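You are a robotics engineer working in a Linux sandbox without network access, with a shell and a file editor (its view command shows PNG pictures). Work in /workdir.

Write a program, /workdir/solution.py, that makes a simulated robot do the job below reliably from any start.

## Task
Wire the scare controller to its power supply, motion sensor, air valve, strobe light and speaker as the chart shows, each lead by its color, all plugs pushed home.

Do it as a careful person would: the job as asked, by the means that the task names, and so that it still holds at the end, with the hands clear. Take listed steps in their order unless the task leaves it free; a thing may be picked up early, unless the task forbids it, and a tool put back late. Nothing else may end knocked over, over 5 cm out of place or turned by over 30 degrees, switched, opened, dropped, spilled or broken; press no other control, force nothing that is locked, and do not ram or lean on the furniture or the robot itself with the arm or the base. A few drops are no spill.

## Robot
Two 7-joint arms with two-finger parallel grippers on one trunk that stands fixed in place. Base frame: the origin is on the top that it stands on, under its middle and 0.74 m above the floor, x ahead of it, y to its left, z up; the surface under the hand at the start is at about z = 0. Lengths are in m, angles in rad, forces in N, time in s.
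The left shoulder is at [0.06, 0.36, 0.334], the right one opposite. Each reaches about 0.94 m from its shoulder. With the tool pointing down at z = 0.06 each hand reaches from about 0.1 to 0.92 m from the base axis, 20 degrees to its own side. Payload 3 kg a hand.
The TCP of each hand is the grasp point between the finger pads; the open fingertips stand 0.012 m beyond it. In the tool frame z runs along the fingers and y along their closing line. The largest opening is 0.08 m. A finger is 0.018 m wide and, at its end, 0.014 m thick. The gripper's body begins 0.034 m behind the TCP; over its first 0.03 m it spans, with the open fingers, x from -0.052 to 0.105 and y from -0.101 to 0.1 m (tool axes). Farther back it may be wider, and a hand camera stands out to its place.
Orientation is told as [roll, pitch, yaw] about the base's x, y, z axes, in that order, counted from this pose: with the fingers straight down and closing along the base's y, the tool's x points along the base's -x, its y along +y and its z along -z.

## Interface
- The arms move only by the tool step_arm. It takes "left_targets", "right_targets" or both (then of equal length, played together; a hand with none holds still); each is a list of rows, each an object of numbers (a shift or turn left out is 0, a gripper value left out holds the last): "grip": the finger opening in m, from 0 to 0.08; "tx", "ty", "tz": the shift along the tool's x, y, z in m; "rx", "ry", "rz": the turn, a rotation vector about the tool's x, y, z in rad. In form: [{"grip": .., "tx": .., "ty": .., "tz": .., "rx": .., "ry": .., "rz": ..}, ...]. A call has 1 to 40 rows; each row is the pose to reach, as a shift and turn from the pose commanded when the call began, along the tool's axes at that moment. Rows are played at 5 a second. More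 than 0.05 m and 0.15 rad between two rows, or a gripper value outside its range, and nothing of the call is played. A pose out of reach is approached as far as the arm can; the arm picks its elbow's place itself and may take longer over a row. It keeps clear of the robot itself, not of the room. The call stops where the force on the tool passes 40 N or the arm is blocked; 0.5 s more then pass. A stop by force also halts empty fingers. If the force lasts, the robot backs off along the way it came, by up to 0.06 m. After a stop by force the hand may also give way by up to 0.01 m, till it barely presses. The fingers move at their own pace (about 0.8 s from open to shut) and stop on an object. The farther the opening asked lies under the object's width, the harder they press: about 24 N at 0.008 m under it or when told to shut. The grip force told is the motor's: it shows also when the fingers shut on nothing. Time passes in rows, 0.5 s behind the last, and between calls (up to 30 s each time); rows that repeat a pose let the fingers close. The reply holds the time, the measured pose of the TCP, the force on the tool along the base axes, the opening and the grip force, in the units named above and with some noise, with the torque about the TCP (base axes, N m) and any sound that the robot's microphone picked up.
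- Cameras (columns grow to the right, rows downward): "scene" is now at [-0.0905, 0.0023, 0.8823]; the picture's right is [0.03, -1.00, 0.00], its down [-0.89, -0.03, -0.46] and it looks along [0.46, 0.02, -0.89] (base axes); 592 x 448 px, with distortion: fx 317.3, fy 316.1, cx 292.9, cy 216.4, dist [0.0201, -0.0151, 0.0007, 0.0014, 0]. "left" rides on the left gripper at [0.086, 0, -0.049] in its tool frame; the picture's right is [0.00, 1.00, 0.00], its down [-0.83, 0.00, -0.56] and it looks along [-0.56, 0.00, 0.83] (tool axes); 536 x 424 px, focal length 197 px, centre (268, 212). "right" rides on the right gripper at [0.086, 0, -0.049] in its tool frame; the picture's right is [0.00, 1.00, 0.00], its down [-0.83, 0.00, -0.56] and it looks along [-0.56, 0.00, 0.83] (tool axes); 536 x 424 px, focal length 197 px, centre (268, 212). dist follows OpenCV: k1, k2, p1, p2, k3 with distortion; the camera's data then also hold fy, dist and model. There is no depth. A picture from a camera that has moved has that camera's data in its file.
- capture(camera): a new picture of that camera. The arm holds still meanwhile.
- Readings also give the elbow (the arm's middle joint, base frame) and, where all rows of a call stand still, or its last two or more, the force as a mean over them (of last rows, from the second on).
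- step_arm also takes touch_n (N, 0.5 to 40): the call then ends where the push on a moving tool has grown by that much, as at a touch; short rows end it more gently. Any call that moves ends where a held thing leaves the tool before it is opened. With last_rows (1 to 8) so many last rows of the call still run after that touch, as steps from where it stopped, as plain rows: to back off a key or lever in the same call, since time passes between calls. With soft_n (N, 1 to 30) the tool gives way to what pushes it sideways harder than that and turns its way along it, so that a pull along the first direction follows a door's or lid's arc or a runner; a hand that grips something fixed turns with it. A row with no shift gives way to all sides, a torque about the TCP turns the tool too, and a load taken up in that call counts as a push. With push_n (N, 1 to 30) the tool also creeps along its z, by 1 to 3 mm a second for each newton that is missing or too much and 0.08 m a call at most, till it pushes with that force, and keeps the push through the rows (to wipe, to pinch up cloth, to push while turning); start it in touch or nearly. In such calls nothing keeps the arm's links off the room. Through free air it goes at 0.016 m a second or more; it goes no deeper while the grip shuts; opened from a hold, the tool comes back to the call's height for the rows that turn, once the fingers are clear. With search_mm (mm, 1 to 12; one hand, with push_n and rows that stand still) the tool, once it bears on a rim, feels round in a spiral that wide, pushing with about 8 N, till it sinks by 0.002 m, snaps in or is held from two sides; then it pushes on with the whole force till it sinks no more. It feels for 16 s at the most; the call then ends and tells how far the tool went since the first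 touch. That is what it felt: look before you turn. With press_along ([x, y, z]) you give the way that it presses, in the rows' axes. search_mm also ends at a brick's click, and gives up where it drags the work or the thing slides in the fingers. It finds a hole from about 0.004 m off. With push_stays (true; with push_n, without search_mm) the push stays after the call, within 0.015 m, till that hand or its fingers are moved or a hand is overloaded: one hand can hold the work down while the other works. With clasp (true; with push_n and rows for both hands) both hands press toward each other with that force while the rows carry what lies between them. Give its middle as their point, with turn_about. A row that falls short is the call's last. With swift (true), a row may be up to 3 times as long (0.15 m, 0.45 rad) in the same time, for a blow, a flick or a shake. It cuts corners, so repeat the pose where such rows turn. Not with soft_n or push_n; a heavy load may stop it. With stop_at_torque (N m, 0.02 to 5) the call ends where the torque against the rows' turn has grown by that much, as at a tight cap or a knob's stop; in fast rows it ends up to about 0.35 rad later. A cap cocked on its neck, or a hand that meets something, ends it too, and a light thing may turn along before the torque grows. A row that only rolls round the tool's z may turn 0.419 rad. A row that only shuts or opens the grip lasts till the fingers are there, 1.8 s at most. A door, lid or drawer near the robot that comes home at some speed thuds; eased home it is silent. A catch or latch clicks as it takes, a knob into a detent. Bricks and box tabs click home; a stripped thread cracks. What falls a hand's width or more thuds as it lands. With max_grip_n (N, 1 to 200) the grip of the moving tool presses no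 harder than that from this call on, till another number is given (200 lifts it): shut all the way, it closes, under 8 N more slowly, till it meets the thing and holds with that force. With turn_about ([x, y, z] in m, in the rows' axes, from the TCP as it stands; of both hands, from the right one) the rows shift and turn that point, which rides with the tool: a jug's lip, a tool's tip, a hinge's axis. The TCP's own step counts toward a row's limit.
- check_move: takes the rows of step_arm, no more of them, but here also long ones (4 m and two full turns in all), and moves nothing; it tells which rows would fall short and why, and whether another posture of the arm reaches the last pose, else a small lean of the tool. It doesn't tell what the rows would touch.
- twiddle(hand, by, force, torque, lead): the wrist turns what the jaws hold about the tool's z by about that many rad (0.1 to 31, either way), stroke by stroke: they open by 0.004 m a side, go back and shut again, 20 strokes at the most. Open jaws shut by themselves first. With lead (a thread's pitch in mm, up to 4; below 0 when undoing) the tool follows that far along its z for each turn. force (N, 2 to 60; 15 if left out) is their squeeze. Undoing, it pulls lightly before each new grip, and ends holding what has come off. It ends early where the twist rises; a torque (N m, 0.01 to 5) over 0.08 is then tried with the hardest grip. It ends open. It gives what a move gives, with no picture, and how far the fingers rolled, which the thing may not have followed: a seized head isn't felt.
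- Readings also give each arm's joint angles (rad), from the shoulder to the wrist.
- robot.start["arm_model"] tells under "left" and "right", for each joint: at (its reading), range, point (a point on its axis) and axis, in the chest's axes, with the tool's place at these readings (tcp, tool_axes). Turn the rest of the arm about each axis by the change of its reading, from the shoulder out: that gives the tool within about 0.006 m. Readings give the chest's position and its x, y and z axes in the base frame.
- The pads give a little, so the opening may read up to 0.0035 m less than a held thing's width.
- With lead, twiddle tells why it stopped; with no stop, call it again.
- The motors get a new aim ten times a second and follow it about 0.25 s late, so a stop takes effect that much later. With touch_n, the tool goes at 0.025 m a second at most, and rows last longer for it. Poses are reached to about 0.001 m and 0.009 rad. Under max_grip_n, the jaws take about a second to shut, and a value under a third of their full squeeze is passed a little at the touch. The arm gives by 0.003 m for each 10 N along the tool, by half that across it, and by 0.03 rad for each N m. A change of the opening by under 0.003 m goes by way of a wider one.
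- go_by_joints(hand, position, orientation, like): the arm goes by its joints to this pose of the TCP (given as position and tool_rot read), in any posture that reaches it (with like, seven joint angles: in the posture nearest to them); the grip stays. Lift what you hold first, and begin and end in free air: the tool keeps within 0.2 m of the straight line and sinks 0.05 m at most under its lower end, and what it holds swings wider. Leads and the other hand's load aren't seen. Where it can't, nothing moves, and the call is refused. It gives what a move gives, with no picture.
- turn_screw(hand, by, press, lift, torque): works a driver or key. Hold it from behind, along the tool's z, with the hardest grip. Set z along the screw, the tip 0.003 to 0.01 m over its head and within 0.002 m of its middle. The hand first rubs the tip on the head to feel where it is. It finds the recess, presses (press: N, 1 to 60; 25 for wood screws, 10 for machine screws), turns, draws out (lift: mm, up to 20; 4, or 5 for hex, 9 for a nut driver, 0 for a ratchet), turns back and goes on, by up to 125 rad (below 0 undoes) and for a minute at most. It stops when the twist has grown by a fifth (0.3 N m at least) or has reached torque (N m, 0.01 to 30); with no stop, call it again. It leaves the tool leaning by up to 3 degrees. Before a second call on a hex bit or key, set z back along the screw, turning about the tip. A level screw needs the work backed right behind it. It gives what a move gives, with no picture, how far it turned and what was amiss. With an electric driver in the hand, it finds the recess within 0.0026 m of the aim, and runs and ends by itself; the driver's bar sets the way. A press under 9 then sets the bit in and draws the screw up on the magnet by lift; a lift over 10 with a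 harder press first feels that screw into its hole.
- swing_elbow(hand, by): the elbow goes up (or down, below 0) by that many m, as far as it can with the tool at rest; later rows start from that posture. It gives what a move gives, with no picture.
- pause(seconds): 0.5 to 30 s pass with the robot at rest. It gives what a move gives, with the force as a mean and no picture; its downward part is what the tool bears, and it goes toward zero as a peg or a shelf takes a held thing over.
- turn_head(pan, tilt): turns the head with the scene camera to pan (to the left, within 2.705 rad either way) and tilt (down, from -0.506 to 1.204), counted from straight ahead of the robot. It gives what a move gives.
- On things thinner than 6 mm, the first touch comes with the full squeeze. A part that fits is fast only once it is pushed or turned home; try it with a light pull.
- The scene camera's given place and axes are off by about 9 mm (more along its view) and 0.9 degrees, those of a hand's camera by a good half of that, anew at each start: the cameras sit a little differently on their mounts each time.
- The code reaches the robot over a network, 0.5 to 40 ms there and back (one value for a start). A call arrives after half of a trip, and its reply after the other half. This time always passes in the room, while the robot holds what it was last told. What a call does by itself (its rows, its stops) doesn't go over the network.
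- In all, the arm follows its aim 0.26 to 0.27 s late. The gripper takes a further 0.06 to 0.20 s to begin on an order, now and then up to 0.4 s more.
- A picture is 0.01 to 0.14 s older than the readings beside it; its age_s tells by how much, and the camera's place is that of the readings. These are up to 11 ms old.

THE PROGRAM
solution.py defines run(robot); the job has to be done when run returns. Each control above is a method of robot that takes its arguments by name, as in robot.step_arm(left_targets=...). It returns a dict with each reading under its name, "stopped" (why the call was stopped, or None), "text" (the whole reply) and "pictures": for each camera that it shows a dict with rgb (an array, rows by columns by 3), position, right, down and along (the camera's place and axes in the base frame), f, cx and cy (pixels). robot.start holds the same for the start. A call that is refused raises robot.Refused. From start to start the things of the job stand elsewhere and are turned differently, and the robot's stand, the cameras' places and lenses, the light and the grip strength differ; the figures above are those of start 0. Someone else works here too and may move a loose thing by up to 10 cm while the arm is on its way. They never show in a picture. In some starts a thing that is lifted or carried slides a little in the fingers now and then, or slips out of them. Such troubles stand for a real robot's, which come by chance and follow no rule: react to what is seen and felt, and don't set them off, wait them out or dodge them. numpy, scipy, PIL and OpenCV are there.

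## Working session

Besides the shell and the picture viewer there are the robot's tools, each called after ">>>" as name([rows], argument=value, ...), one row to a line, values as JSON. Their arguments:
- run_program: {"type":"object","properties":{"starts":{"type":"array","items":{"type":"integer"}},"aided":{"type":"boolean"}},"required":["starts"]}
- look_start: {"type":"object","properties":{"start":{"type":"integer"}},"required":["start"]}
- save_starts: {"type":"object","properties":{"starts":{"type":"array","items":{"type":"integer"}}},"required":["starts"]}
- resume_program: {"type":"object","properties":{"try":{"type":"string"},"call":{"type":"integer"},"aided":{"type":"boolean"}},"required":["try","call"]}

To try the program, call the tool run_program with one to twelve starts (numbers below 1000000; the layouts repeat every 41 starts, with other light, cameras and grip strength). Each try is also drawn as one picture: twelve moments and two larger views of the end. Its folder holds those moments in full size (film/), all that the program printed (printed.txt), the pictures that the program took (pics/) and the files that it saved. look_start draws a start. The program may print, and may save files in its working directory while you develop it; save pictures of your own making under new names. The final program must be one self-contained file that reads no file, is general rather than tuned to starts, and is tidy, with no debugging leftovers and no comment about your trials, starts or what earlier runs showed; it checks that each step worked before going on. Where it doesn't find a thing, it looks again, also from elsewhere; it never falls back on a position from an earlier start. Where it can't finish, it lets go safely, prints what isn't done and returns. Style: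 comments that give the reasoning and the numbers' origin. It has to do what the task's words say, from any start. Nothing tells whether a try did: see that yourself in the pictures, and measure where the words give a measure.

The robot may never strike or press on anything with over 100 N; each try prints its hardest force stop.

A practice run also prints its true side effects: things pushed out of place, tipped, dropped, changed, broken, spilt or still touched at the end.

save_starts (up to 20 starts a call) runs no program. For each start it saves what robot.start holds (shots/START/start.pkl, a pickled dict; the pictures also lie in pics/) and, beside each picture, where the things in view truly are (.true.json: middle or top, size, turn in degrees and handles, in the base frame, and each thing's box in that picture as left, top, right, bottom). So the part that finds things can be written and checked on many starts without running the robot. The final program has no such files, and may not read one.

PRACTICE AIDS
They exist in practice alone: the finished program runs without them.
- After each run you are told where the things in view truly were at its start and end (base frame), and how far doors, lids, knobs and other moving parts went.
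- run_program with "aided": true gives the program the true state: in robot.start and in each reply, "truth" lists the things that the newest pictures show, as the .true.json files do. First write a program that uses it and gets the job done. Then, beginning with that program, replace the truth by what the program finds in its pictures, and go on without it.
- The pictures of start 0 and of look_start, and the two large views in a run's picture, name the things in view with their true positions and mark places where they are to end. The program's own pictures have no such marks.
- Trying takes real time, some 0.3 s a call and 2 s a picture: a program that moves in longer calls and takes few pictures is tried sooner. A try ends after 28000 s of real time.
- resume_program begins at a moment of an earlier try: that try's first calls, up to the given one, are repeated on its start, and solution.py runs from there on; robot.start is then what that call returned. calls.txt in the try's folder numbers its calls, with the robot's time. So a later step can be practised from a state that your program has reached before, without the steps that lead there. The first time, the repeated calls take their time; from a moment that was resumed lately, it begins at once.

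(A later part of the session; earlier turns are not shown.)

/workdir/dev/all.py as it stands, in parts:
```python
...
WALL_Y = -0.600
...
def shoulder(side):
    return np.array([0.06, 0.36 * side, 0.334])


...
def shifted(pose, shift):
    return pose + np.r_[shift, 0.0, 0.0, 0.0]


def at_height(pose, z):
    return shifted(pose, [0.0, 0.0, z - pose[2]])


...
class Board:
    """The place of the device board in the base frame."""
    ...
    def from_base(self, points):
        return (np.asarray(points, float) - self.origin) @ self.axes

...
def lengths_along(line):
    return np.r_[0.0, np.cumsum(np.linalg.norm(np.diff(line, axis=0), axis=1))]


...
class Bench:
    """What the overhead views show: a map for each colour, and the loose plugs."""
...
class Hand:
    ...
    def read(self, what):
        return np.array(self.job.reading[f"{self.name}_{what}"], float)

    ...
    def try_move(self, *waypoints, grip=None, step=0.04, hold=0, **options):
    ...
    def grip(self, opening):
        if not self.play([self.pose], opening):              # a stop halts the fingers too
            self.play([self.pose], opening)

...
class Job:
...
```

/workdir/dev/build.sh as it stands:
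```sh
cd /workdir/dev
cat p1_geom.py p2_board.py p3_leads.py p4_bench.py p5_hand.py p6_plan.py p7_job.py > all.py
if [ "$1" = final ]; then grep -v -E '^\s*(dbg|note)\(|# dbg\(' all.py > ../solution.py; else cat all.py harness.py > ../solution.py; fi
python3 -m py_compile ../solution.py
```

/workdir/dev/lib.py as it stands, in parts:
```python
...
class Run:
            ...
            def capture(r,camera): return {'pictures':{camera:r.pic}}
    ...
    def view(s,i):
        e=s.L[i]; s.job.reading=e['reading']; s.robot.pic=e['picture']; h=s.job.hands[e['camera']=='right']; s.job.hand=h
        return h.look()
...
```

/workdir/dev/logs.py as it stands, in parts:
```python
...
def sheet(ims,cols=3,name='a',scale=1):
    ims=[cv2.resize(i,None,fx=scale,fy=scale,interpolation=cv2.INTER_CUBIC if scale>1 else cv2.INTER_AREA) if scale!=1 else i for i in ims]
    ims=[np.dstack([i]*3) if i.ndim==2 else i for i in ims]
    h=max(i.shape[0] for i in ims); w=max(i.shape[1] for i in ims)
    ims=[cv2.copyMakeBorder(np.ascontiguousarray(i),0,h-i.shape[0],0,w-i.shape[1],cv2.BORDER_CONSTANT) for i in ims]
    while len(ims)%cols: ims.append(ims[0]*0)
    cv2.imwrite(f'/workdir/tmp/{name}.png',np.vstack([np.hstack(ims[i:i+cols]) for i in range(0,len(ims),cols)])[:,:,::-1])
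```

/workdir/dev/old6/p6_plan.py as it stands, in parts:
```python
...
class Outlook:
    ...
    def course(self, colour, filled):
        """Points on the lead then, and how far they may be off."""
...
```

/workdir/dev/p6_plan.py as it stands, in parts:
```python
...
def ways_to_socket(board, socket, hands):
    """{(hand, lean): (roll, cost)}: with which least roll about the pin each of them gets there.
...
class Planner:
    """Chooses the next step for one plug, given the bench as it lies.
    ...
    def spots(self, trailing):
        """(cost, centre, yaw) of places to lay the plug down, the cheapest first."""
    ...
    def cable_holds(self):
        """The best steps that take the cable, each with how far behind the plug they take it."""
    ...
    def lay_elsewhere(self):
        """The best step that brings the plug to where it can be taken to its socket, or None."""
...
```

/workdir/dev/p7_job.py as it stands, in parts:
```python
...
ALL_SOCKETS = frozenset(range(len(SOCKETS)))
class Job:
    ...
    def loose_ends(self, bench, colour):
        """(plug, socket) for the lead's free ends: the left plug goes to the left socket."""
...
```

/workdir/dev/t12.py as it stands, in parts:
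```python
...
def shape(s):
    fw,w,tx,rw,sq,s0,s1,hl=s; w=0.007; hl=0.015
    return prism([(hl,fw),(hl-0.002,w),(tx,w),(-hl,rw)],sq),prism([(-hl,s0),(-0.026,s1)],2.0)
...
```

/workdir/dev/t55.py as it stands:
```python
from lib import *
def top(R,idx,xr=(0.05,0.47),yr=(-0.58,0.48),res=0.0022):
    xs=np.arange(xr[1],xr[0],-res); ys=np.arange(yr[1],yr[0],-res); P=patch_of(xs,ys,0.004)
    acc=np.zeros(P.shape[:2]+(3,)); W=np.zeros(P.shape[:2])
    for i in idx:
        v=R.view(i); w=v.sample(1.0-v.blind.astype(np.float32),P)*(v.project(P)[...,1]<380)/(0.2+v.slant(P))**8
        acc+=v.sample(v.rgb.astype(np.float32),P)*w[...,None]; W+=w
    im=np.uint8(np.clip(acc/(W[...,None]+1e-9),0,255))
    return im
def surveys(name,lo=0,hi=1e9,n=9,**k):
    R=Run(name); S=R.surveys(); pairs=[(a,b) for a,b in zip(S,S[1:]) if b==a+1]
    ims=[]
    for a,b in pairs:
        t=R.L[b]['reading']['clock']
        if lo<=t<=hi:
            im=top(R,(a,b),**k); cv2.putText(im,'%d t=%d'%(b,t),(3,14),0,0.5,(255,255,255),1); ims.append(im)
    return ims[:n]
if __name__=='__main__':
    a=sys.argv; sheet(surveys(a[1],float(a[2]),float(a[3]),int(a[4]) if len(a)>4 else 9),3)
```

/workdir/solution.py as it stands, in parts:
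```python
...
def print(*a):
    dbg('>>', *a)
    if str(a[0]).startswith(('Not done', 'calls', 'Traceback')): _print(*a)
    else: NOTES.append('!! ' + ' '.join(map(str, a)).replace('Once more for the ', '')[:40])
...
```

View /workdir/tmp/a.png

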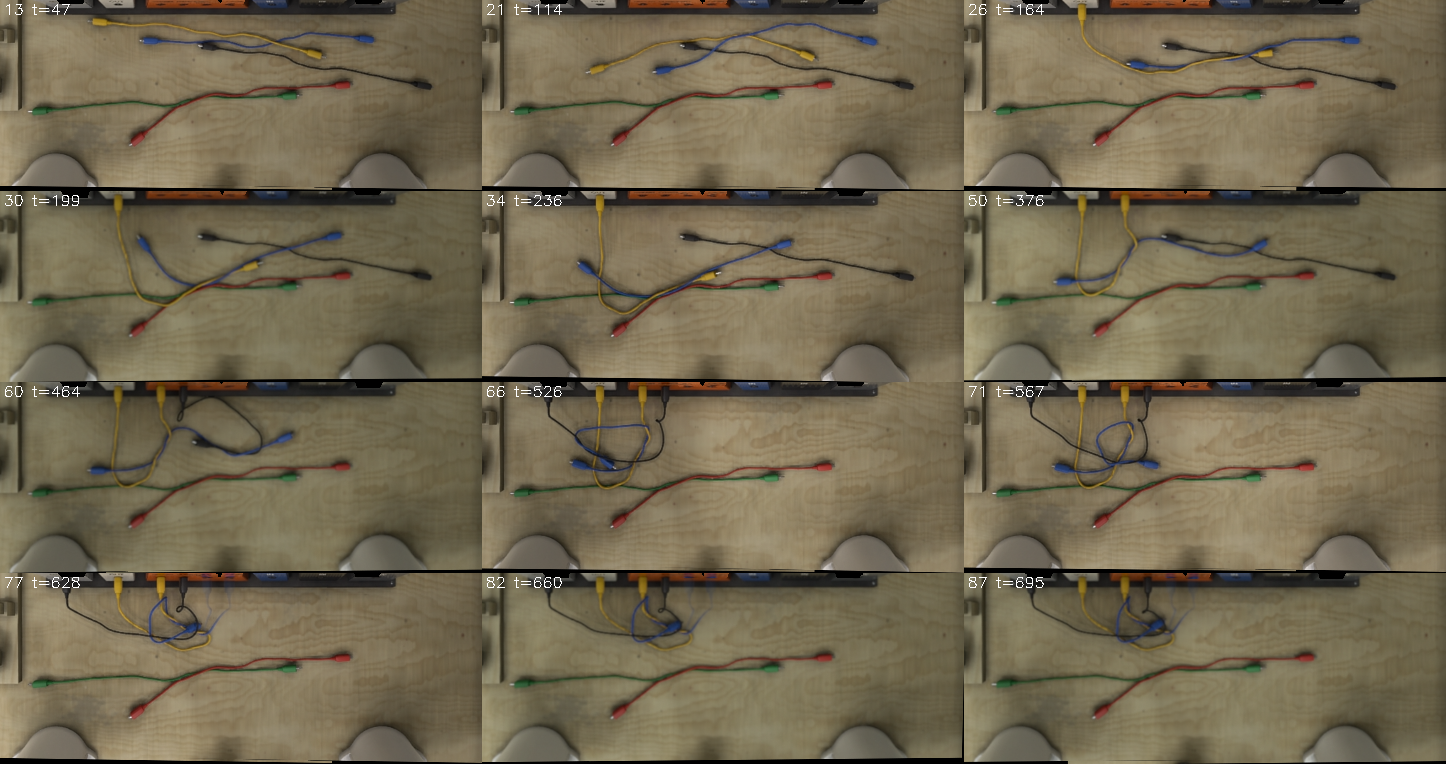

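```bash
cd /workdir/runs; for r in 027_start87 027_start92 027_start63 027_start70; do echo "#### $r"; n=$(grep -n -m1 "passed its limit" $r/log.txt | cut -d: -f1); sed -n "$((n-9)),$((n+9))p" $r/log.txt | grep -v "^option" | sed -E 's/ \(the readings are from after the stop\).*//; s/ +/ /g' | cut -c1-230; done
```

```text
#### 027_start87
 #247 r t=414.3 [0.2708, 0.1629, 0.0442] [0.0, -0.003, 1.665] F [0.6, 0.6, -0.4] w 0.0112 
 #248 picture 57 right
 #249 r t=415.0 [0.2727, 0.1633, 0.0293] [0.0, -0.004, 1.655] F [0.5, 0.8, 1.5] w 0.0112 
 #250 r t=417.5 [0.2727, 0.163, 0.0125] [0.002, 0.005, 1.656] F [-0.3, 0.4, 0.7] w 0.0111 {'touch_n': 3.0} stopped in row 10 (right hand): the force on the tool changed by as much as was asked; the commanded pose now 
 #251 r t=418.5 [0.2728, 0.163, 0.0125] [0.002, 0.005, 1.656] F [0.4, 0.2, -0.1] w 0.0026 
 #252 r t=424.0 [0.2822, 0.0567, 0.0284] [-0.002, 0.002, 1.623] F [0.6, 1.2, -0.5] w 0.0026 {'touch_n': 4.0} 
 #253 r t=424.7 [0.2802, 0.0572, 0.0269] [0.002, -0.007, 1.611] F [1.1, -0.5, -0.1] w 0.0026 
 #254 r t=426.9 [0.2811, 0.0574, 0.0164] [0.003, 0.003, 1.611] F [1.2, 1.1, 1.0] w 0.0026 {'touch_n': 4.0} stopped in row 8 (right hand): the force on the tool changed by as much as was asked; the commanded pose now l 
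 #255 r t=428.0 [0.2803, 0.0566, 0.0163] [0.004, 0.003, 1.613] F [2.5, 1.6, 1.4] w 0.0107 
 #256 r t=430.7 [0.2953, 0.0631, 0.1714] [-0.009, -0.023, 1.616] F [10.1, 7.1, -9.2] w 0.0093 stopped in row 6 (right hand): the force on the tool passed its limit at 54 N (the readings are from after the 
 #257 r t=432.4 [0.306, 0.0669, 0.1949] [-0.028, -0.04, 1.611] F [11.6, 7.2, -11.5] w 0.0092 stopped in row 2 (right hand): the force on the tool passed its limit at 59 N (the readings are from after the 
== cannot rise
 #258 r t=433.7 [0.3397, 0.0967, 0.2326] [-0.026, 0.145, 1.147] F [10.3, 3.7, -20.0] w 0.0092 
 #259 r t=435.0 [0.3597, 0.1129, 0.2538] [-0.028, 0.248, 0.869] F [0.4, 0.4, 0.5] w 0.0107 stopped in row 4 (right hand): the force on the tool passed its limit at 48 N (the readings are from after the 
 #260 r t=436.5 [0.4214, 0.1755, 0.2199] [-0.003, 0.598, -0.002] F [-0.3, -0.3, 0.5] w 0.0107 J [0.548, 0.7, 0.407, 1.4, 0.206, 1.471, 0.855]
 #261 r t=437.6 [0.4204, 0.1739, 0.2197] [0.007, 0.592, 0.003] F [0.3, 0.9, 0.3] w 0.0802 
 #262 picture 58 right
 #263 r t=439.6 [0.4186, -0.0997, 0.2209] [0.005, 0.592, 0.002] F [0.6, -0.1, -0.7] w 0.0802 
 #264 r t=440.9 [0.4235, -0.1749, 0.2198] [-0.009, 0.593, -0.005] F [-0.5, 0.3, -0.1] w 0.0802 
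#### 027_start92
aim 2 [0.353 0.084 0.0068] [-31.4998 -1.4126] m0.84 c0.43 ERR [-1.4 0.3 -0.2] tilt 90/91 yaw -124.0
 #603 r t=1023.6 [0.352, 0.0848, 0.0333] [-0.004, -0.091, -0.201] F [-0.5, 0.3, -0.8] w 0.0339 
 #604 r t=1026.2 [0.3523, 0.0839, 0.0158] [0.004, -0.089, -0.206] F [0.1, 0.5, -0.8] w 0.0339 {'touch_n': 3.0} 
 #605 r t=1027.3 [0.3524, 0.0838, 0.016] [0.004, -0.089, -0.206] F [1.2, -0.1, 0.6] w 0.0133 
 #606 r t=1031.7 [0.3521, 0.1123, 0.0703] [-0.005, -0.082, -0.351] F [2.0, -3.2, -2.9] w 0.0133 {'touch_n': 8.0} stopped in row 6 (right hand): the force on the tool changed by as much as was asked; the commanded pose now l 
>> Once more for the black lead: it snagged on something
 #607 r t=1036.0 [0.3525, 0.0854, 0.0296] [0.012, -0.093, -0.213] F [-1.1, 0.2, -0.3] w 0.0134 {'touch_n': 12.0} 
 #608 r t=1038.1 [0.3523, 0.0844, 0.0176] [0.012, -0.093, -0.213] F [0.6, -0.2, -0.4] w 0.0134 {'touch_n': 4.0} 
 #609 r t=1039.3 [0.3523, 0.0843, 0.0175] [0.012, -0.093, -0.213] F [0.3, -0.6, 0.6] w 0.0214 
 #610 r t=1041.8 [0.3633, 0.0767, 0.1106] [-0.016, -0.077, -0.229] F [5.9, 1.2, -10.8] w 0.0229 stopped in row 6 (right hand): the force on the tool passed its limit at 46 N (the readings are from after the 
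 #611 r t=1043.7 [0.3692, 0.0717, 0.1161] [-0.044, -0.061, -0.236] F [4.3, 2.0, -14.1] w 0.0239 stopped in row 3 (right hand): the force on the tool passed its limit at 46 N (the readings are from after the 
== cannot rise
 #612 r t=1045.2 [0.3808, 0.092, 0.1223] [-0.07, 0.103, -0.199] F [2.7, -2.2, -17.5] w 0.0234 stopped in row 3 (right hand): the force on the tool passed its limit at 46 N (the readings are from after the 
 #613 r t=1046.5 [0.3919, 0.1193, 0.1166] [-0.139, 0.224, -0.2] F [0.8, -9.3, -16.0] w 0.0243 stopped (right hand): the force on the tool passed its limit at 67 N
>> Looking again: stopped (right hand): the force on the tool passed its limit at 67 N
 #614 r t=1047.5 [0.3876, 0.1085, 0.1238] [-0.173, 0.239, -0.213] F [1.8, -7.1, -13.8] w 0.0252 stopped in row 3 (right hand): the force on the tool passed its limit at 46 N (the readings are from after the 
 #615 r t=1048.9 [0.3856, 0.099, 0.1261] [-0.194, 0.255, -0.216] F [1.1, -2.7, -17.8] w 0.0225 stopped in row 3 (right hand): the force on the tool passed its limit at 56 N (the readings are from after the 
== cannot rise
 #616 r t=1050.1 [0.3884, 0.1081, 0.1282] [-0.215, 0.341, -0.213] F [1.4, -5.3, -18.2] w 0.0217 stopped in row 3 (right hand): the force on the tool passed its limit at 57 N (the readings are from after the 
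#### 027_start63
aim 2 [0.3601 0.0308 0.0097] [148.7373 -9.8563] m0.73 c0.17 ERR [6.6 2. 1.8] tilt 87/100 yaw 56.0
 #836 l t=1407.8 [0.3607, 0.0309, 0.0376] [0.004, -0.251, 0.183] F [0.4, 0.2, -0.8] w 0.0372 
 #837 l t=1410.7 [0.3613, 0.0314, 0.0206] [-0.006, -0.251, 0.19] F [0.9, 0.3, 1.2] w 0.0374 {'touch_n': 3.0} stopped in row 10 (left hand): the force on the tool changed by as much as was asked; the commanded pose now l 
 #838 l t=1412.8 [0.361, 0.0315, 0.0211] [-0.007, -0.253, 0.189] F [2.4, 1.6, 3.8] w 0.0152 
 #839 l t=1416.2 [0.356, 0.0313, 0.0735] [0.0, -0.246, 0.148] F [5.4, 0.6, -4.2] w 0.0029 {'touch_n': 10.0} stopped in row 4 (left hand): the force on the tool changed by as much as was asked; the commanded pose now li heard: thud
>> Once more for the blue lead: it snagged on something
 #840 l t=1418.7 [0.3601, 0.0301, 0.0373] [-0.009, -0.258, 0.185] F [-1.4, -0.8, -0.2] w 0.0029 {'touch_n': 12.0} 
 #841 l t=1420.6 [0.3605, 0.0289, 0.0269] [-0.011, -0.26, 0.185] F [-0.3, -0.5, 2.0] w 0.0029 {'touch_n': 4.0} stopped in row 7 (left hand): the force on the tool changed by as much as was asked; the commanded pose now li 
 #842 l t=1421.5 [0.3605, 0.0299, 0.0265] [-0.011, -0.26, 0.187] F [0.1, 0.8, 2.4] w 0.011 
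 #843 l t=1424.2 [0.3682, 0.0364, 0.1566] [0.007, -0.26, 0.188] F [5.5, -1.3, -9.7] w 0.0116 stopped in row 6 (left hand): the force on the tool passed its limit at 45 N (the readings are from after the 
 #844 l t=1426.2 [0.3736, 0.042, 0.1643] [0.023, -0.26, 0.19] F [6.6, -1.2, -16.2] w 0.012 stopped in row 3 (left hand): the force on the tool passed its limit at 58 N (the readings are from after the 
== cannot rise
 #845 l t=1428.2 [0.3783, 0.0533, 0.1642] [0.03, -0.163, 0.167] F [4.7, -9.9, -17.1] w 0.0135 stopped in row 3 (left hand): the force on the tool passed its limit at 59 N (the readings are from after the 
 #846 l t=1429.3 [0.3956, 0.0738, 0.1634] [0.12, -0.09, 0.152] F [3.5, -26.7, -19.3] w 0.0282 stopped (left hand): the force on the tool passed its limit at 66 N
>> Looking again: stopped (left hand): the force on the tool passed its limit at 66 N
 #847 l t=1431.0 [0.3949, 0.0697, 0.1621] [0.122, -0.096, 0.15] F [0.9, -10.0, -9.7] w 0.0387 
 #848 l t=1432.9 [0.394, 0.0695, 0.1697] [0.133, -0.093, 0.152] F [0.8, -8.8, -15.2] w 0.0457 stopped in row 2 (left hand): the force on the tool passed its limit at 47 N (the readings are from after the 
 #849 l t=1434.7 [0.3923, 0.0682, 0.1746] [0.173, -0.096, 0.148] F [2.3, -5.3, -19.0] w 0.0506 stopped in row 2 (left hand): the force on the tool passed its limit at 56 N (the readings are from after the 
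== cannot rise
#### 027_start70
Grasp(hand=<<run_path>.Hand object at 0x7efcbcdeda90>, kind='along', turn=-1.5707963267948966, lean=0.09, opening=0.04, low=0.003, offset=(-0.003, 0.0), cost=np.float64(0.40800000000000014)) -0.1992399035183614 0.0
 #393 l t=769.4 [0.3591, 0.1188, 0.114] [-0.004, -0.087, -0.192] F [0.7, 0.8, -0.3] w 0.0398 
 #394 picture 90 left
aim 1 [0.3576 0.1225 0.0075] [81.2314 -0.0184] m0.87 c0.24 ERR [0.4 0.2 0.5] tilt 90/90 yaw -9.0
 #395 l t=770.8 [0.3605, 0.123, 0.054] [0.002, -0.086, -0.157] F [0.4, 0.7, -0.1] w 0.0398 
 #396 picture 91 left
aim 2 [0.358 0.1231 0.0074] [81.0903 -0.2158] m0.87 c0.35 ERR [ 1.1 -0.1 0.4] tilt 90/90 yaw -9.0
 #397 l t=771.7 [0.3591, 0.1231, 0.0399] [0.003, -0.094, -0.157] F [-0.4, -0.3, 0.2] w 0.0398 
 #398 l t=774.3 [0.3596, 0.1223, 0.0247] [-0.005, -0.089, -0.157] F [0.5, 0.7, 2.3] w 0.0403 {'touch_n': 3.0} stopped in row 11 (left hand): the force on the tool changed by as much as was asked; the commanded pose now l 
 #399 l t=775.5 [0.3596, 0.1224, 0.026] [-0.005, -0.091, -0.157] F [-0.2, 1.5, 1.7] w 0.0 stopped in row 1 (left hand): the force on the tool passed its limit at 40 N (the readings are from after the 
 #400 l t=776.2 [0.3594, 0.1226, 0.0261] [-0.007, -0.089, -0.157] F [-0.9, -0.7, 0.7] w 0.0 
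>> Once more for the green lead: the fingers shut to 0.0000 m
 #401 l t=778.1 [0.3592, 0.1211, 0.2203] [-0.007, -0.089, -0.157] F [0.4, -0.2, 0.5] w 0.0 
 #402 l t=779.9 [0.421, 0.1256, 0.2198] [0.003, 0.595, -0.002] F [-0.3, -0.5, 0.2] w 0.0 J [0.515, 0.119, -0.049, 2.199, 0.26, 1.377, 0.339]
 #403 l t=781.0 [0.421, 0.1257, 0.2199] [-0.007, 0.595, 0.002] F [0.9, -0.2, -0.1] w 0.0799 
 #404 picture 92 left
 #405 l t=783.8 [0.422, -0.22, 0.2205] [0.003, 0.595, -0.003] F [0.4, -0.4, -0.7] w 0.0799 
 #406 picture 93 left
```

```bash
cd /workdir/dev; cat x_reach.py | head -40; sed -n 250,260p ../runs/027_start87/calls.txt | cut -c1-150; cat logs.py; for r in 022_start87 ; do ls ../runs/$r; done; grep -l "cannot rise" ../runs/02*/log.txt; grep -c "passed its limit" ../runs/02*/log.txt | grep -v ":0"
```

```text
def run(robot):
    np.set_printoptions(suppress=True, precision=2, linewidth=200)
    global note, dbg
    note = dbg = lambda *a: None
    job = Job(robot)
    job.board = Board(0.451, -0.055, 0.0)
    for hand in job.hands: job.park(hand)
    hand = job.hands[1]; job.use(hand)
    def route(x, y, yaw, lean):
        g = make_pose([x, y, 0.03], yaw, lean)
        return [shifted(g, [0, 0, 0.08]), g, shifted(g, [0, 0, 0.075]), job.inspection_pose(9), make_pose([0.403, -0.425, 0.085], 0, lean), make_pose([0.403, -0.425, 0.052], 0, lean), make_pose([0.413, -0.425, 0.052], 0, lean), make_pose([0.43, -0.425, 0.052], 0, lean), make_pose([0.43, -0.425, 0.16], 0, lean)]
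    print(job.inspection_pose(9))
    for x, y, yaw, lean in ((0.33, -0.13, -1.4, 0.17), (0.33, -0.17, -1.2, 0.17), (0.30, -0.10, -1.6, 0.17), (0.34, -0.2, -1.0, 0.17), (0.28, -0.08, -1.3, 0.17), (0.33, -0.1, -0.5, 0.17), (0.33, -0.13, -1.4, 0.26), (0.30, 0.1, 1.4, 0.17)):
        hand.travel(make_pose([0.42, -0.22, 0.22], 0, DOWNWARD))
        r = route(x, y, yaw, lean)
        print(x, y, yaw, lean, robot.check_move(**hand.rows(hand.path(r, 0.25, 1.0)))['text'][:300])
        for p in r:
            ok = True; e = 0
            for q in hand.path([p], 0.1, 0.6):
                ok &= hand.try_move(q); e = min(e, hand.read('elbow')[1])
                if e < -0.52: break
            print(ok, '%.3f %5.2f' % (hand.span(p), hand.roll(p)), ((hand.pose - p) * 1000).round(0), hand.read('joint angles'), hand.read('elbow'), e)
            if e < -0.52: break
    job.park(hand)
250 417.5 s step_arm
251 418.5 s step_arm
252 424.0 s step_arm
253 424.7 s step_arm
254 426.9 s step_arm
255 428.0 s step_arm
256 430.7 s step_arm
257 432.4 s step_arm
258 433.7 s step_arm
259 435.0 s step_arm
260 436.5 s go_by_joints
import pickle,cv2,numpy as np
np.set_printoptions(suppress=True,precision=4,linewidth=200)
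def load_log(run):
    L=pickle.load(open(f'/workdir/runs/{run}/log.pkl','rb'))
    for e in L:
        if e[0]=='capture': e[2]['picture']['rgb']=cv2.imdecode(e[2]['picture']['rgb'],1)
    return [e[2] for e in L]
def sheet(ims,cols=3,name='a',scale=1):
    ims=[cv2.resize(i,None,fx=scale,fy=scale,interpolation=cv2.INTER_CUBIC if scale>1 else cv2.INTER_AREA) if scale!=1 else i for i in ims]
    ims=[np.dstack([i]*3) if i.ndim==2 else i for i in ims]
    h=max(i.shape[0] for i in ims); w=max(i.shape[1] for i in ims)
    ims=[cv2.copyMakeBorder(np.ascontiguousarray(i),0,h-i.shape[0],0,w-i.shape[1],cv2.BORDER_CONSTANT) for i in ims]
    while len(ims)%cols: ims.append(ims[0]*0)
    cv2.imwrite(f'/workdir/tmp/{name}.png',np.vstack([np.hstack(ims[i:i+cols]) for i in range(0,len(ims),cols)])[:,:,::-1])
calls.txt
film
film.png
pics
printed.txt
solution.py
../runs/020_start26/log.txt
../runs/020_start33/log.txt
../runs/021_start18/log.txt
../runs/021_start35/log.txt
../runs/025_start59/log.txt
../runs/025_start72/log.txt
../runs/025_start74/log.txt
../runs/027_start100/log.txt
../runs/027_start59/log.txt
../runs/027_start63/log.txt
../runs/027_start87/log.txt
../runs/027_start92/log.txt
../runs/020_start14/log.txt:1
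../runs/020_start26/log.txt:1
../runs/020_start30/log.txt:1
../runs/020_start33/log.txt:1
../runs/020_start34/log.txt:1
../runs/021_start34/log.txt:1
../runs/025_start66/log.txt:1
../runs/025_start72/log.txt:1
../runs/025_start92/log.txt:1
../runs/027_start63/log.txt:21
../runs/027_start70/log.txt:1
../runs/027_start87/log.txt:3
../runs/027_start92/log.txt:10
```

```bash
cd /workdir/dev; cat > x_hook.py <<'E'


def run(robot):
    np.set_printoptions(suppress=True, precision=3, linewidth=200)
    global note, dbg
    note = dbg = lambda *a: None
    job = Job(robot)
    job.board = Board(0.451, 0.045, 0.0)
    hand = job.hand = job.hands[1]
    hand.yaw = 1.6
    ims = []
    def shot():
        print(hand.pose, hand.read('ft_force'), hand.width, (job.reading['stopped'] or '')[:60])
        ims.append(robot.capture(camera='right')['pictures']['right']['rgb'])
    shot()
    for z in (0.05, 0.09, 0.22):
        hand.try_move(at_height(hand.pose, z), touch_n=4.0)
        shot()
    s = robot.capture(camera='scene')['pictures']['scene']['rgb']
    cv2.imwrite('scene.png', s[:, :, ::-1])
    hand.try_move(shifted(hand.pose, [0, 0, -0.03]))
    hand.grip(0.06)
    shot()
    hand.try_move(at_height(hand.pose, 0.22), touch_n=4.0)
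    shot()
    cv2.imwrite('sheet.png', np.vstack([np.hstack(ims[:3]), np.hstack(ims[3:])])[:, :, ::-1])
E
cp ../solution.py /workdir/tmp/sol_dev.py; cat all.py x_hook.py > ../solution.py
```

```text
(no output)
```

>>> resume_program(try="027_start87", call=255, aided=true)

```text
start 87: the program ran to its end; ended at 442 s after 13 calls; force stops 0; side effects: yellow lead is still touched; picture: runs/028_start87/film.png
truly, at the start (base frame, m): yellow lead middle [0.431, 0.147, 0.003]; yellow plug middle [0.431, 0.387, 0.007], turned 0.0 degrees; yellow plug middle [0.431, -0.093, 0.007], turned 179.0 degrees; black lead middle [0.196, -0.094, 0.003]; black plug middle [0.154, 0.14, 0.007], turned 10.0 degrees; black plug middle [0.236, -0.328, 0.007], turned -170.0 degrees; green lead middle [0.304, 0.052, 0.003]; green plug middle [0.33, 0.326, 0.007], turned -6.0 degrees; green plug middle [0.275, -0.221, 0.007], turned 174.0 degrees; blue lead middle [0.378, -0.15, 0.003]; blue plug middle [0.396, 0.087, 0.007], turned 175.0 degrees; blue plug middle [0.353, -0.386, 0.007], turned -9.0 degrees; red lead middle [0.415, -0.001, 0.003]; red plug middle [0.409, 0.237, 0.007], turned 0.0 degrees; red plug middle [0.419, -0.238, 0.007], turned 0.0 degrees; wiring chart middle [0.685, 0.033, 0.133], turned -91.0 degrees
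truly, at the end (base frame, m): yellow lead middle [0.33, 0.113, 0.062]; yellow plug middle [0.438, 0.214, 0.042], turned -134.0 degrees; yellow plug middle [0.437, 0.131, 0.043], turned 33.0 degrees; black lead middle [0.196, -0.094, 0.003]; black plug middle [0.154, 0.14, 0.007], turned 10.0 degrees; black plug middle [0.236, -0.328, 0.007], turned -170.0 degrees; green lead middle [0.306, 0.053, 0.003]; green plug middle [0.33, 0.326, 0.007], turned -6.0 degrees; green plug middle [0.276, -0.22, 0.007], turned -11.0 degrees; blue lead middle [0.378, -0.15, 0.003]; blue plug middle [0.396, 0.087, 0.007], turned 175.0 degrees; blue plug middle [0.353, -0.386, 0.007], turned -9.0 degrees; red lead middle [0.279, -0.036, 0.01]; red plug middle [0.296, 0.158, 0.007], turned -26.0 degrees; wiring chart middle [0.685, 0.033, 0.133], turned -91.0 degrees; short spider leg middle [0.443, 0.457, 0.055], turned 0.0 degrees
[ 0.281  0.057  0.016  1.613 -0.003  0.003] [2.  1.4 0. ] 0.0108 
[ 0.28   0.057  0.05   1.613 -0.003  0.003] [1.  0.4 0.2] 0.0107 
[ 0.282  0.058  0.089  1.613 -0.003  0.005] [ 2.8  1.2 -0.8] 0.0107 stopped in row 2 (right hand): the force on the tool changed
[ 0.282  0.058  0.1    1.613 -0.001  0.005] [ 4.2  4.1 -2.2] 0.0102 stopped in row 1 (right hand): the force on the tool changed
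[ 0.28   0.057  0.07   1.616 -0.     0.001] [ 1.9  2.  -0.3] 0.0225 
[0.282 0.058 0.089 1.616 0.002 0.001] [ 3.1  3.3 -1.3] 0.026 stopped in row 1 (right hand): the force on the tool changed
```

```bash
cd /workdir/runs/028_start87; ls . film; python3 -c "
import cv2,numpy as np
a=cv2.imread('sheet.png'); s=cv2.imread('scene.png'); s=cv2.resize(s[60:260,200:400],None,fx=3,fy=3,interpolation=cv2.INTER_CUBIC)
s=cv2.copyMakeBorder(s,0,0,0,a.shape[1]-600,cv2.BORDER_CONSTANT)
cv2.imwrite('/workdir/tmp/a.png',np.vstack([a,s]))"
```

```text
.:
calls.txt
film
film.png
pics
printed.txt
scene.png
sheet.png
solution.py

film:
00_0s.png
01_24s.png
02_42s.png
03_70s.png
04_94s.png
05_122s.png
06_151s.png
07_188s.png
08_253s.png
09_320s.png
10_375s.png
11_442s.png
```

View /workdir/tmp/a.png

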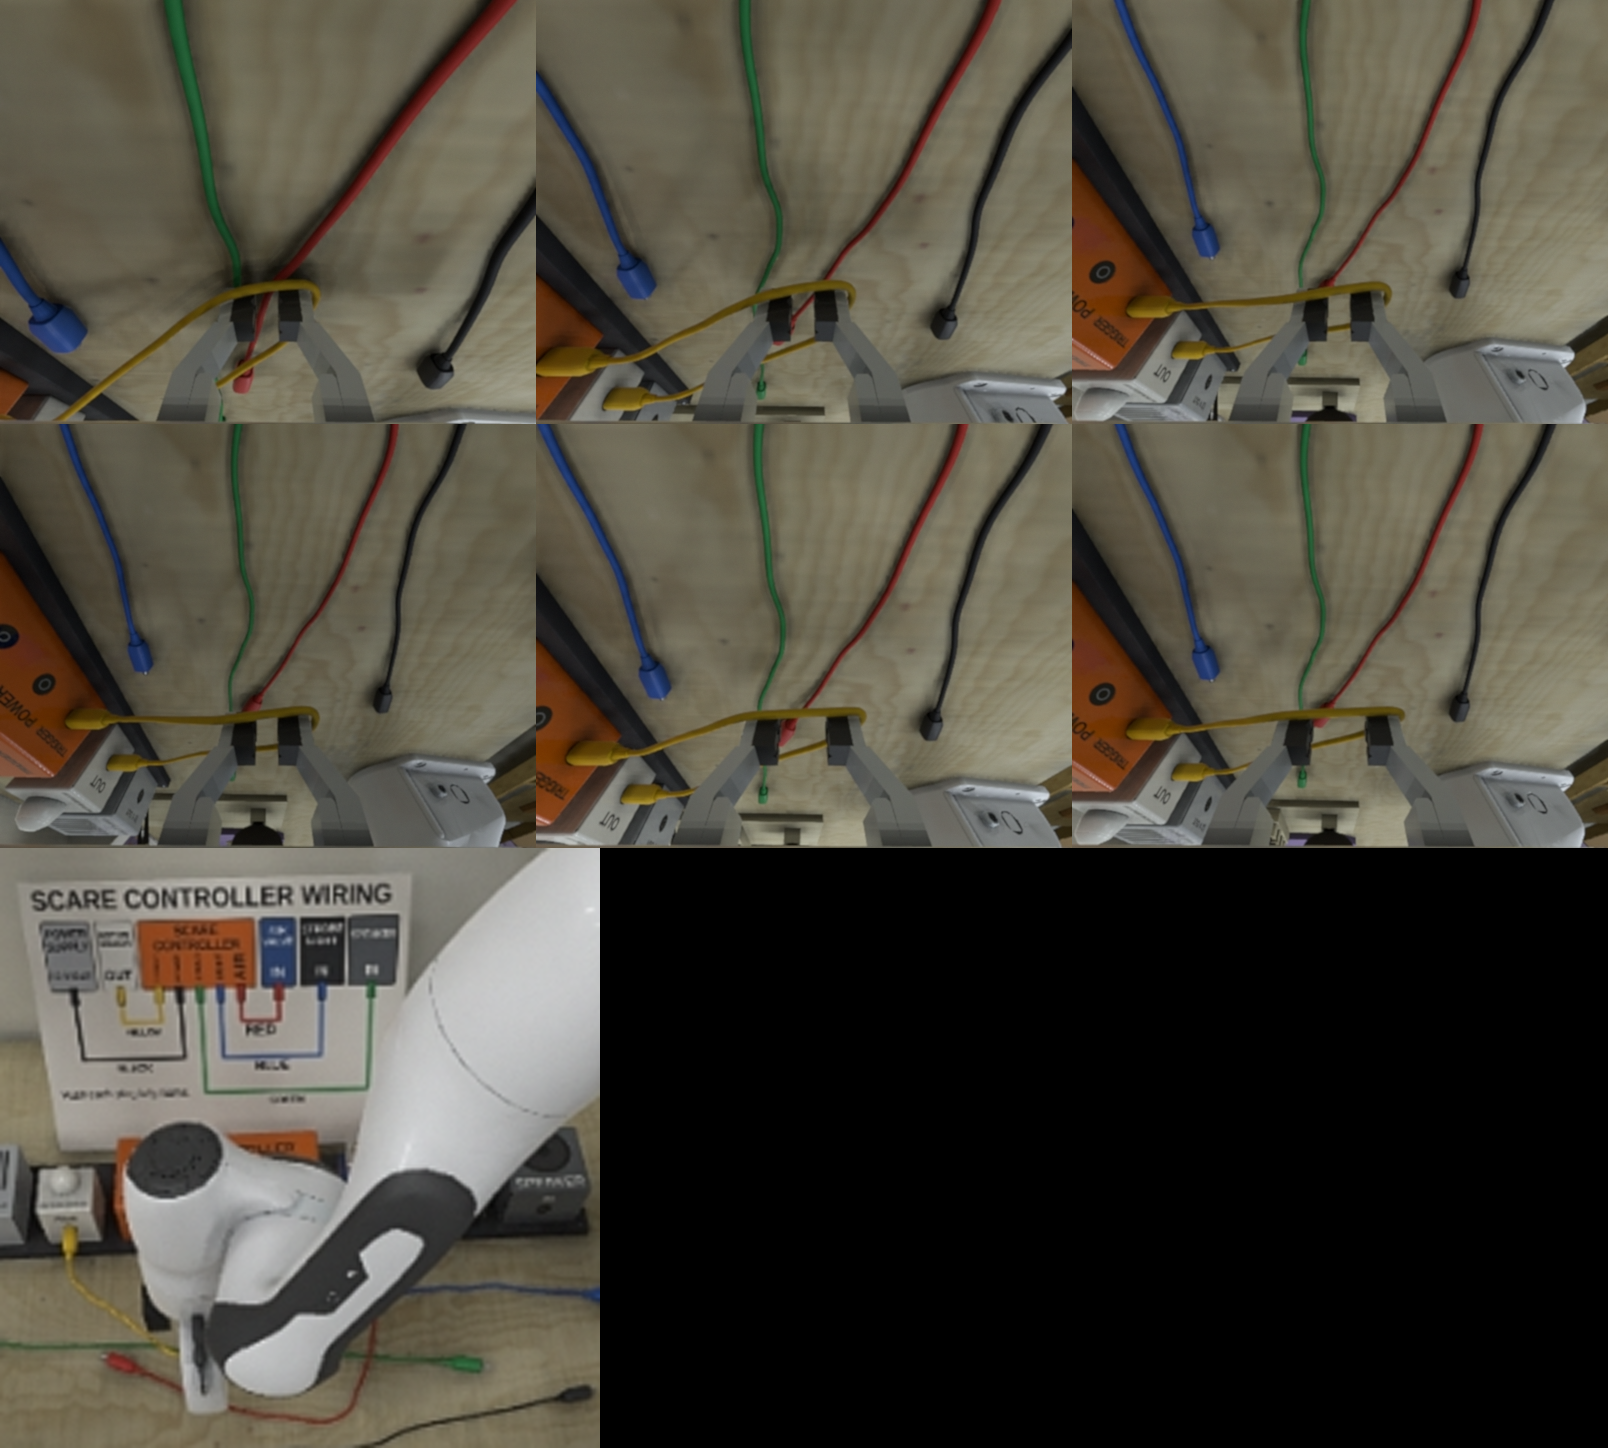

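```bash
cd /workdir/dev; bash build.sh; grep -E "^(option|room|== step|Grasp|    #[0-9]+ picture)" ../runs/027_start92/log.txt | awk '/== step 640/,/== step 963/' | sed -E 's/hand=<[^>]*>[^>]*>, //; s/np.float64//g; s/ +/ /g' | cut -c1-200 | grep -v "^Grasp"
```

```text
== step 640.2 red 6 across r in 0.57
 #367 picture 79 right
 #369 picture 80 right
 #376 picture 81 right
 #388 picture 82 right
 #391 picture 83 right
option black 0 [0.3002 0.2827 0.0069] 102 m0.85 c0.00 pinned None False (0.11, 'across', 'right', None)
option black 3 [ 0.2025 -0.1612 0.0069] -122 m0.79 c0.00 pinned None False (2.54, 'across', 'left', None)
 #393 picture 84 right
option black 0 [0.2997 0.2829 0.007 ] 102 m0.87 c0.00 pinned None False (0.11, 'across', 'right', None)
option black 3 [ 0.2025 -0.1612 0.0069] -122 m0.79 c0.00 pinned None False (2.54, 'across', 'left', None)
== step 691.9 black 0 across r in 0.11
 #397 picture 85 right
 #399 picture 86 right
 #405 picture 87 right
 #416 picture 88 right
 #419 picture 89 right
option black 3 [ 0.2689 -0.0516 0.0071] -124 m0.70 c0.02 pinned 0.02100000000000004 True (4.63, 'across', 'left', None)
 #423 picture 90 left
option black 3 [ 0.2674 -0.0503 0.0072] -115 m0.67 c0.02 pinned 0.019000000000000038 True (4.23, 'across', 'left', None)
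== step 745.5 black 3 across l in 4.23
 #426 picture 91 left
 #428 picture 92 left
 #434 picture 93 left
 #436 picture 94 left
option black 3 [ 0.2688 -0.0503 0.0072] -120 m0.67 c0.01 pinned 0.02000000000000004 True (6.08, 'across', 'left', None)
 #438 picture 95 left
option black 3 [ 0.268 -0.05 0.0072] -114 m0.68 c0.01 pinned 0.019000000000000038 True (5.2, 'cable', 'right', array([0.2912, 0.2682, 0.012 , 1.4979, 0. , 0. ]))
 #446 picture 96 right
option black 3 [ 0.268 -0.05 0.0072] -114 m0.68 c0.01 pinned 0.019000000000000038 True (4.9, 'cable', 'right', array([0.291 , 0.266 , 0.012 , 1.4979, 0. , 0. ]))
== step 786.9 black 3 cable r move 4.9
 #450 picture 97 right
 #452 picture 98 right
 #463 picture 99 right
 #466 picture 100 right
option black 3 [0.3311 0.0586 0.0069] -47 m0.79 c0.12 pinned 0.017000000000000036 True (9.17, 'askew', 'right', array([ 0.3351, 0.1607, 0.0157, -0.5262, 0.09 , 0. ]))
 #469 picture 101 right
option black 3 [0.3314 0.0575 0.0071] -45 m0.77 c0.00 pinned 0.02200000000000004 True (4.54, 'across', 'right', None)
== step 822.6 black 3 across r in 4.54
 #473 picture 102 right
 #475 picture 103 right
 #486 picture 104 right
 #489 picture 105 right
option black 3 [0.3341 0.0547 0.007 ] -43 m0.83 c0.00 pinned 0.04 True (8.78, 'askew', 'right', array([0.2683, 0.0714, 0.0175, 3.283 , 0.4 , 0. ]))
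 #492 picture 106 right
option black 3 [0.3342 0.0548 0.0071] -43 m0.79 c0.00 pinned 0.04 True (5.78, 'across', 'right', None)
== step 860.1 black 3 across r in 5.78
 #496 picture 107 right
 #498 picture 108 right
 #509 picture 109 right
 #512 picture 110 right
option black 3 [0.3312 0.0547 0.0071] -42 m0.80 c0.01 pinned 0.04 True None
 #515 picture 111 right
option black 3 [0.332 0.0542 0.0071] -46 m0.78 c0.00 pinned 0.04 True (6.79, 'along', 'right', array([0.3501, 0.1591, 0.0221, 1.07 , 0.09 , 0. ]))
== step 898.0 black 3 along r move 6.79
 #519 picture 112 right
 #521 picture 113 right
 #529 picture 114 right
 #532 picture 115 right
option black 3 [0.3232 0.0326 0.006 ] -73 m0.00 c0.00 pinned 0.04 True None
 #535 picture 116 right
option black 3 [0.3544 0.0949 0.007 ] -25 m0.81 c0.09 pinned 0.04 True (6.39, 'across', 'right', None)
 #537 picture 117 right
option black 3 [0.3517 0.0913 0.0071] -30 m0.70 c0.25 pinned 0.04 True (8.0, 'along', 'right', array([0.3501, 0.1591, 0.022 , 1.0538, 0.09 , 0. ]))
== step 932.6 black 3 along r move 8.0
 #541 picture 118 right
 #543 picture 119 right
 #551 picture 120 right
 #554 picture 121 right
option black 3 [0.3062 0.0409 0.006 ] -110 m0.00 c0.00 pinned 0.04 True None
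 #557 picture 122 right
option black 3 [0.3473 0.0884 0.0069] -29 m0.77 c0.28 pinned 0.04 True (6.38, 'across', 'right', None)
 #559 picture 123 right
option black 3 [0.3481 0.0877 0.0069] -30 m0.81 c0.23 pinned 0.04 True (6.46, 'across', 'right', None)
== step 963.8 black 3 across r in 6.46
```

```bash
cd /workdir/dev; cat > t65.py <<'E'
from t55 import *
R=Run('027_start92'); job=R.job; job.filled={0,1,2,4,5,6,7,8,9}
for h in job.hands: h.elbow_room = job.board.from_base(shoulder(h.side))[1] > WALL_Y + 0.4
job.ways={s:ways_to_socket(job.board,s,job.hands) for s in ALL_SOCKETS}
ims=[]
for idx in ((88,89,90),(99,100,101),(104,105,106)):
    views=[R.view(i) for i in idx]; bench=Bench(views,job.board)
    plug,socket=job.loose_ends(bench,'black')[0]
    P=Planner(job,bench,plug,socket)
    print(idx,'pinned',P.pinned_at,'course',len(P.course),lengths_along(P.course)[-1])
    ch=P.cable_holds(); print(' holds',[(round(float(s.cost),2),round(b,3),s.grasp.hand.name[0]) for s,b in ch[:8]])
    sp=list(itertools.islice(P.spots(True),60)); print(' spots',len(sp),[(round(float(c),2),p[:2].round(2),round(float(y),2)) for c,p,y in sp[:5]])
    st=P.lay_elsewhere(); print(' best',st and (st.cost,st.grasp.kind,st.thing.centre,st.place))
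    im=top(R,idx,xr=(0.1,0.47),yr=(-0.2,0.48),res=0.001)
    for p in P.course[::3]: cv2.circle(im,(int((0.48-p[1])/0.001),int((0.47-p[0])/0.001)),1,(255,0,255),-1)
    ims.append(im)
ims.append(R.view(103).rgb)
sheet(ims,2)
E
python3 t65.py
```

```text
(88, 89, 90) pinned 0.019000000000000038 course 221 0.4633429413443913
 holds [(1.54, np.float64(0.214), 'r'), (1.54, np.float64(0.214), 'r'), (1.55, np.float64(0.218), 'r'), (1.55, np.float64(0.218), 'r'), (1.57, np.float64(0.222), 'r'), (1.58, np.float64(0.226), 'r'), (1.59, np.float64(0.23), 'r'), (1.59, np.float64(0.23), 'r')]
 spots 3 [(1.09, array([0.26, 0.04]), -1.5), (1.42, array([0.28, 0.06]), -1.65), (1.65, array([0.28, 0.04]), -1.66)]
 best (np.float64(4.206008630713763), 'cable', array([0.3279, 0.1493, 0.002 ]), array([0.2923, 0.2688, 0.012 , 1.4932, 0.    , 0.    ]))
(99, 100, 101) pinned 0.02200000000000004 course 206 0.4492425147748109
 holds [(1.16, np.float64(0.119), 'r'), (1.18, np.float64(0.1), 'r'), (1.2, np.float64(0.133), 'r'), (1.21, np.float64(0.11), 'r'), (1.21, np.float64(0.137), 'r'), (1.21, np.float64(0.124), 'r'), (1.22, np.float64(0.095), 'r'), (1.23, np.float64(0.142), 'r')]
 spots 15 [(0.6, array([0.23, 0.1 ]), -0.4), (0.65, array([0.25, 0.09]), -0.31), (0.67, array([0.22, 0.1 ]), -0.36), (0.72, array([0.23, 0.09]), -0.27), (0.74, array([0.2, 0.1]), -0.32)]
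 best (np.float64(4.854995093253674), 'across', array([0.3314, 0.0575, 0.0071]), array([ 0.3481,  0.1617,  0.0185, -0.4798,  0.26  ,  0.    ]))
(104, 105, 106) pinned 0.028000000000000046 course 204 0.44818867724384576
 holds [(1.01, np.float64(0.071), 'r'), (1.03, np.float64(0.076), 'r'), (1.04, np.float64(0.08), 'r'), (1.06, np.float64(0.086), 'r'), (1.07, np.float64(0.09), 'r'), (1.09, np.float64(0.096), 'r'), (1.16, np.float64(0.111), 'r'), (1.16, np.float64(0.12), 'r')]
 spots 15 [(0.57, array([0.23, 0.1 ]), -0.42), (0.61, array([0.25, 0.09]), -0.33), (0.65, array([0.22, 0.1 ]), -0.37), (0.69, array([0.23, 0.09]), -0.29), (0.71, array([0.2, 0.1]), -0.33)]
 best (np.float64(4.567089919539939), 'across', array([0.3342, 0.0548, 0.0071]), array([ 0.3488,  0.1613,  0.0155, -0.4592,  0.26  ,  0.    ]))
```

View /workdir/tmp/a.png

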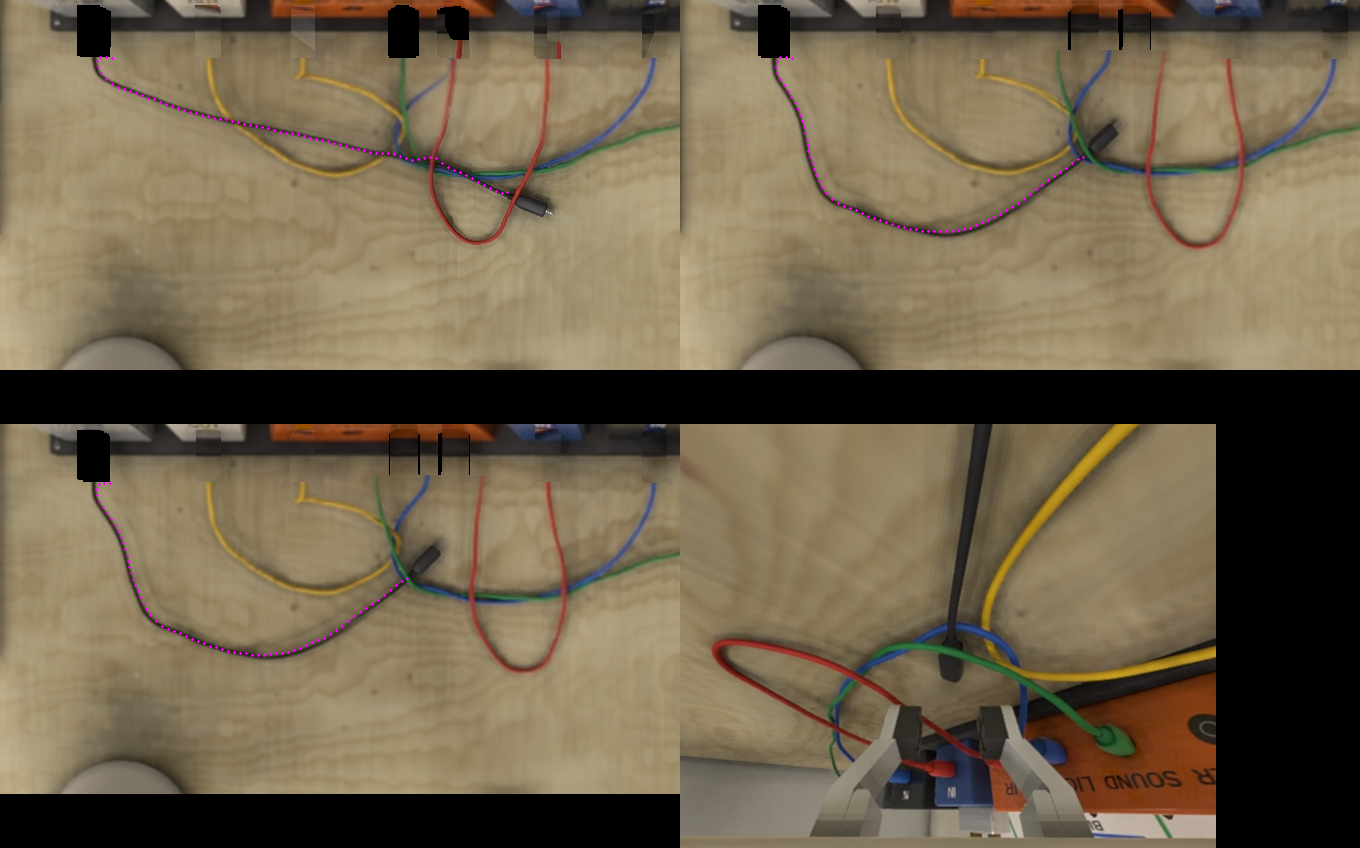

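```bash
cd /workdir/dev; cat > t66.py <<'E'
import glob,re,collections,sys
rows=[]
for f in sorted(glob.glob('/workdir/runs/0%s_*/log.txt'%(sys.argv[1] if len(sys.argv)>1 else '2[0-9]'))):
    opt={}; cur=None
    for l in open(f):
        if l.startswith('option'):
            w=l.split(); m=re.search(r'pinned (\S+) (\w+)',l); opt[int(w[2])]=(m.group(1)!='None',m.group(2)=='True',float(re.search(r' c(\d\.\d+)',l).group(1)))
        elif l.startswith('== step ') and len(l.split())>6:
            w=l.split(); s=int(w[4]); cur=dict(run=f.split('/')[3],t=float(w[2]),col=w[3],s=s,kind=w[5],what=w[7],cost=float(w[8]),opt=opt.get(s,(False,False,0)),fail=None); rows.append(cur)
        elif l.startswith('>> Once more') and cur: cur['fail']=l.split('lead: ')[1][:22].strip()
per=collections.Counter((r['run']) for r in rows); print(len(per),'runs',len(rows),'steps')
T=collections.defaultdict(list)
seen=collections.Counter()
for r in rows:
    seen[r['run'],r['s']]+=r['fail'] is not None
    if seen[r['run'],r['s']]>4: continue
    T[r['kind'],r['what'],'pinned' if r['opt'][0] else 'crossed' if r['opt'][1] else 'free'].append(r['fail'])
for k in sorted(T): print(k,len(T[k]),'fail',sum(f is not None for f in T[k]),dict(collections.Counter(f for f in T[k] if f)))
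bad=collections.Counter(r['run'] for r in rows if r['fail']); print(sorted(collections.Counter(bad[r] for r in per).items())); print([(r,n) for r,n in bad.items() if n>=4])
E
python3 t66.py
```

```text
60 runs 1202 steps
('across', 'in', 'crossed') 14 fail 3 {'another lead hangs ove': 2, 'the fingers shut to 0.': 1}
('across', 'in', 'free') 602 fail 38 {"the arm can't make tha": 17, 'it snagged on somethin': 5, 'the plug has slipped f': 1, 'the fingers shut to 0.': 2, 'a finger landed on som': 4, 'the plug did not go in': 1, 'the plug has tipped to': 7, 'the plug is not where': 1}
('across', 'in', 'pinned') 19 fail 9 {'another lead hangs ove': 1, 'it snagged on somethin': 5, 'the plug is not where': 1, 'a finger landed on som': 2}
('across', 'move', 'free') 19 fail 0 {}
('across', 'move', 'pinned') 2 fail 0 {}
('along', 'move', 'crossed') 7 fail 1 {'the fingers shut to 0.': 1}
('along', 'move', 'free') 244 fail 14 {"the arm can't make tha": 6, 'it snagged on somethin': 3, 'the fingers shut to 0.': 2, 'stopped in row 4 (left': 1, 'a finger landed on som': 1, 'stopped in row 7 (left': 1}
('along', 'move', 'pinned') 10 fail 6 {'a finger landed on som': 2, 'the fingers shut to 0.': 1, 'it snagged on somethin': 3}
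('askew', 'move', 'free') 28 fail 1 {'it snagged on somethin': 1}
('askew', 'move', 'pinned') 3 fail 2 {'it snagged on somethin': 2}
('cable', 'move', 'crossed') 1 fail 0 {}
('cable', 'move', 'free') 54 fail 7 {'a finger landed on som': 2, 'the fingers shut to 0.': 2, 'it snagged on somethin': 2, 'the cable is not where': 1}
('cable', 'move', 'pinned') 82 fail 33 {'a finger landed on som': 11, 'the fingers shut to 0.': 3, 'it snagged on somethin': 17, 'the cable is not where': 2}
('reversed', 'move', 'free') 18 fail 2 {'it snagged on somethin': 2}
('reversed', 'move', 'pinned') 2 fail 0 {}
[(0, 18), (1, 19), (2, 5), (3, 7), (4, 2), (5, 1), (7, 1), (8, 1), (9, 1), (12, 1), (15, 2), (18, 1), (57, 1)]
[('020_start26', 8), ('020_start33', 9), ('020_start34', 12), ('020_start35', 7), ('025_start59', 15), ('025_start70', 4), ('025_start72', 5), ('025_start92', 15), ('027_start63', 18), ('027_start70', 4), ('027_start92', 57)]
```

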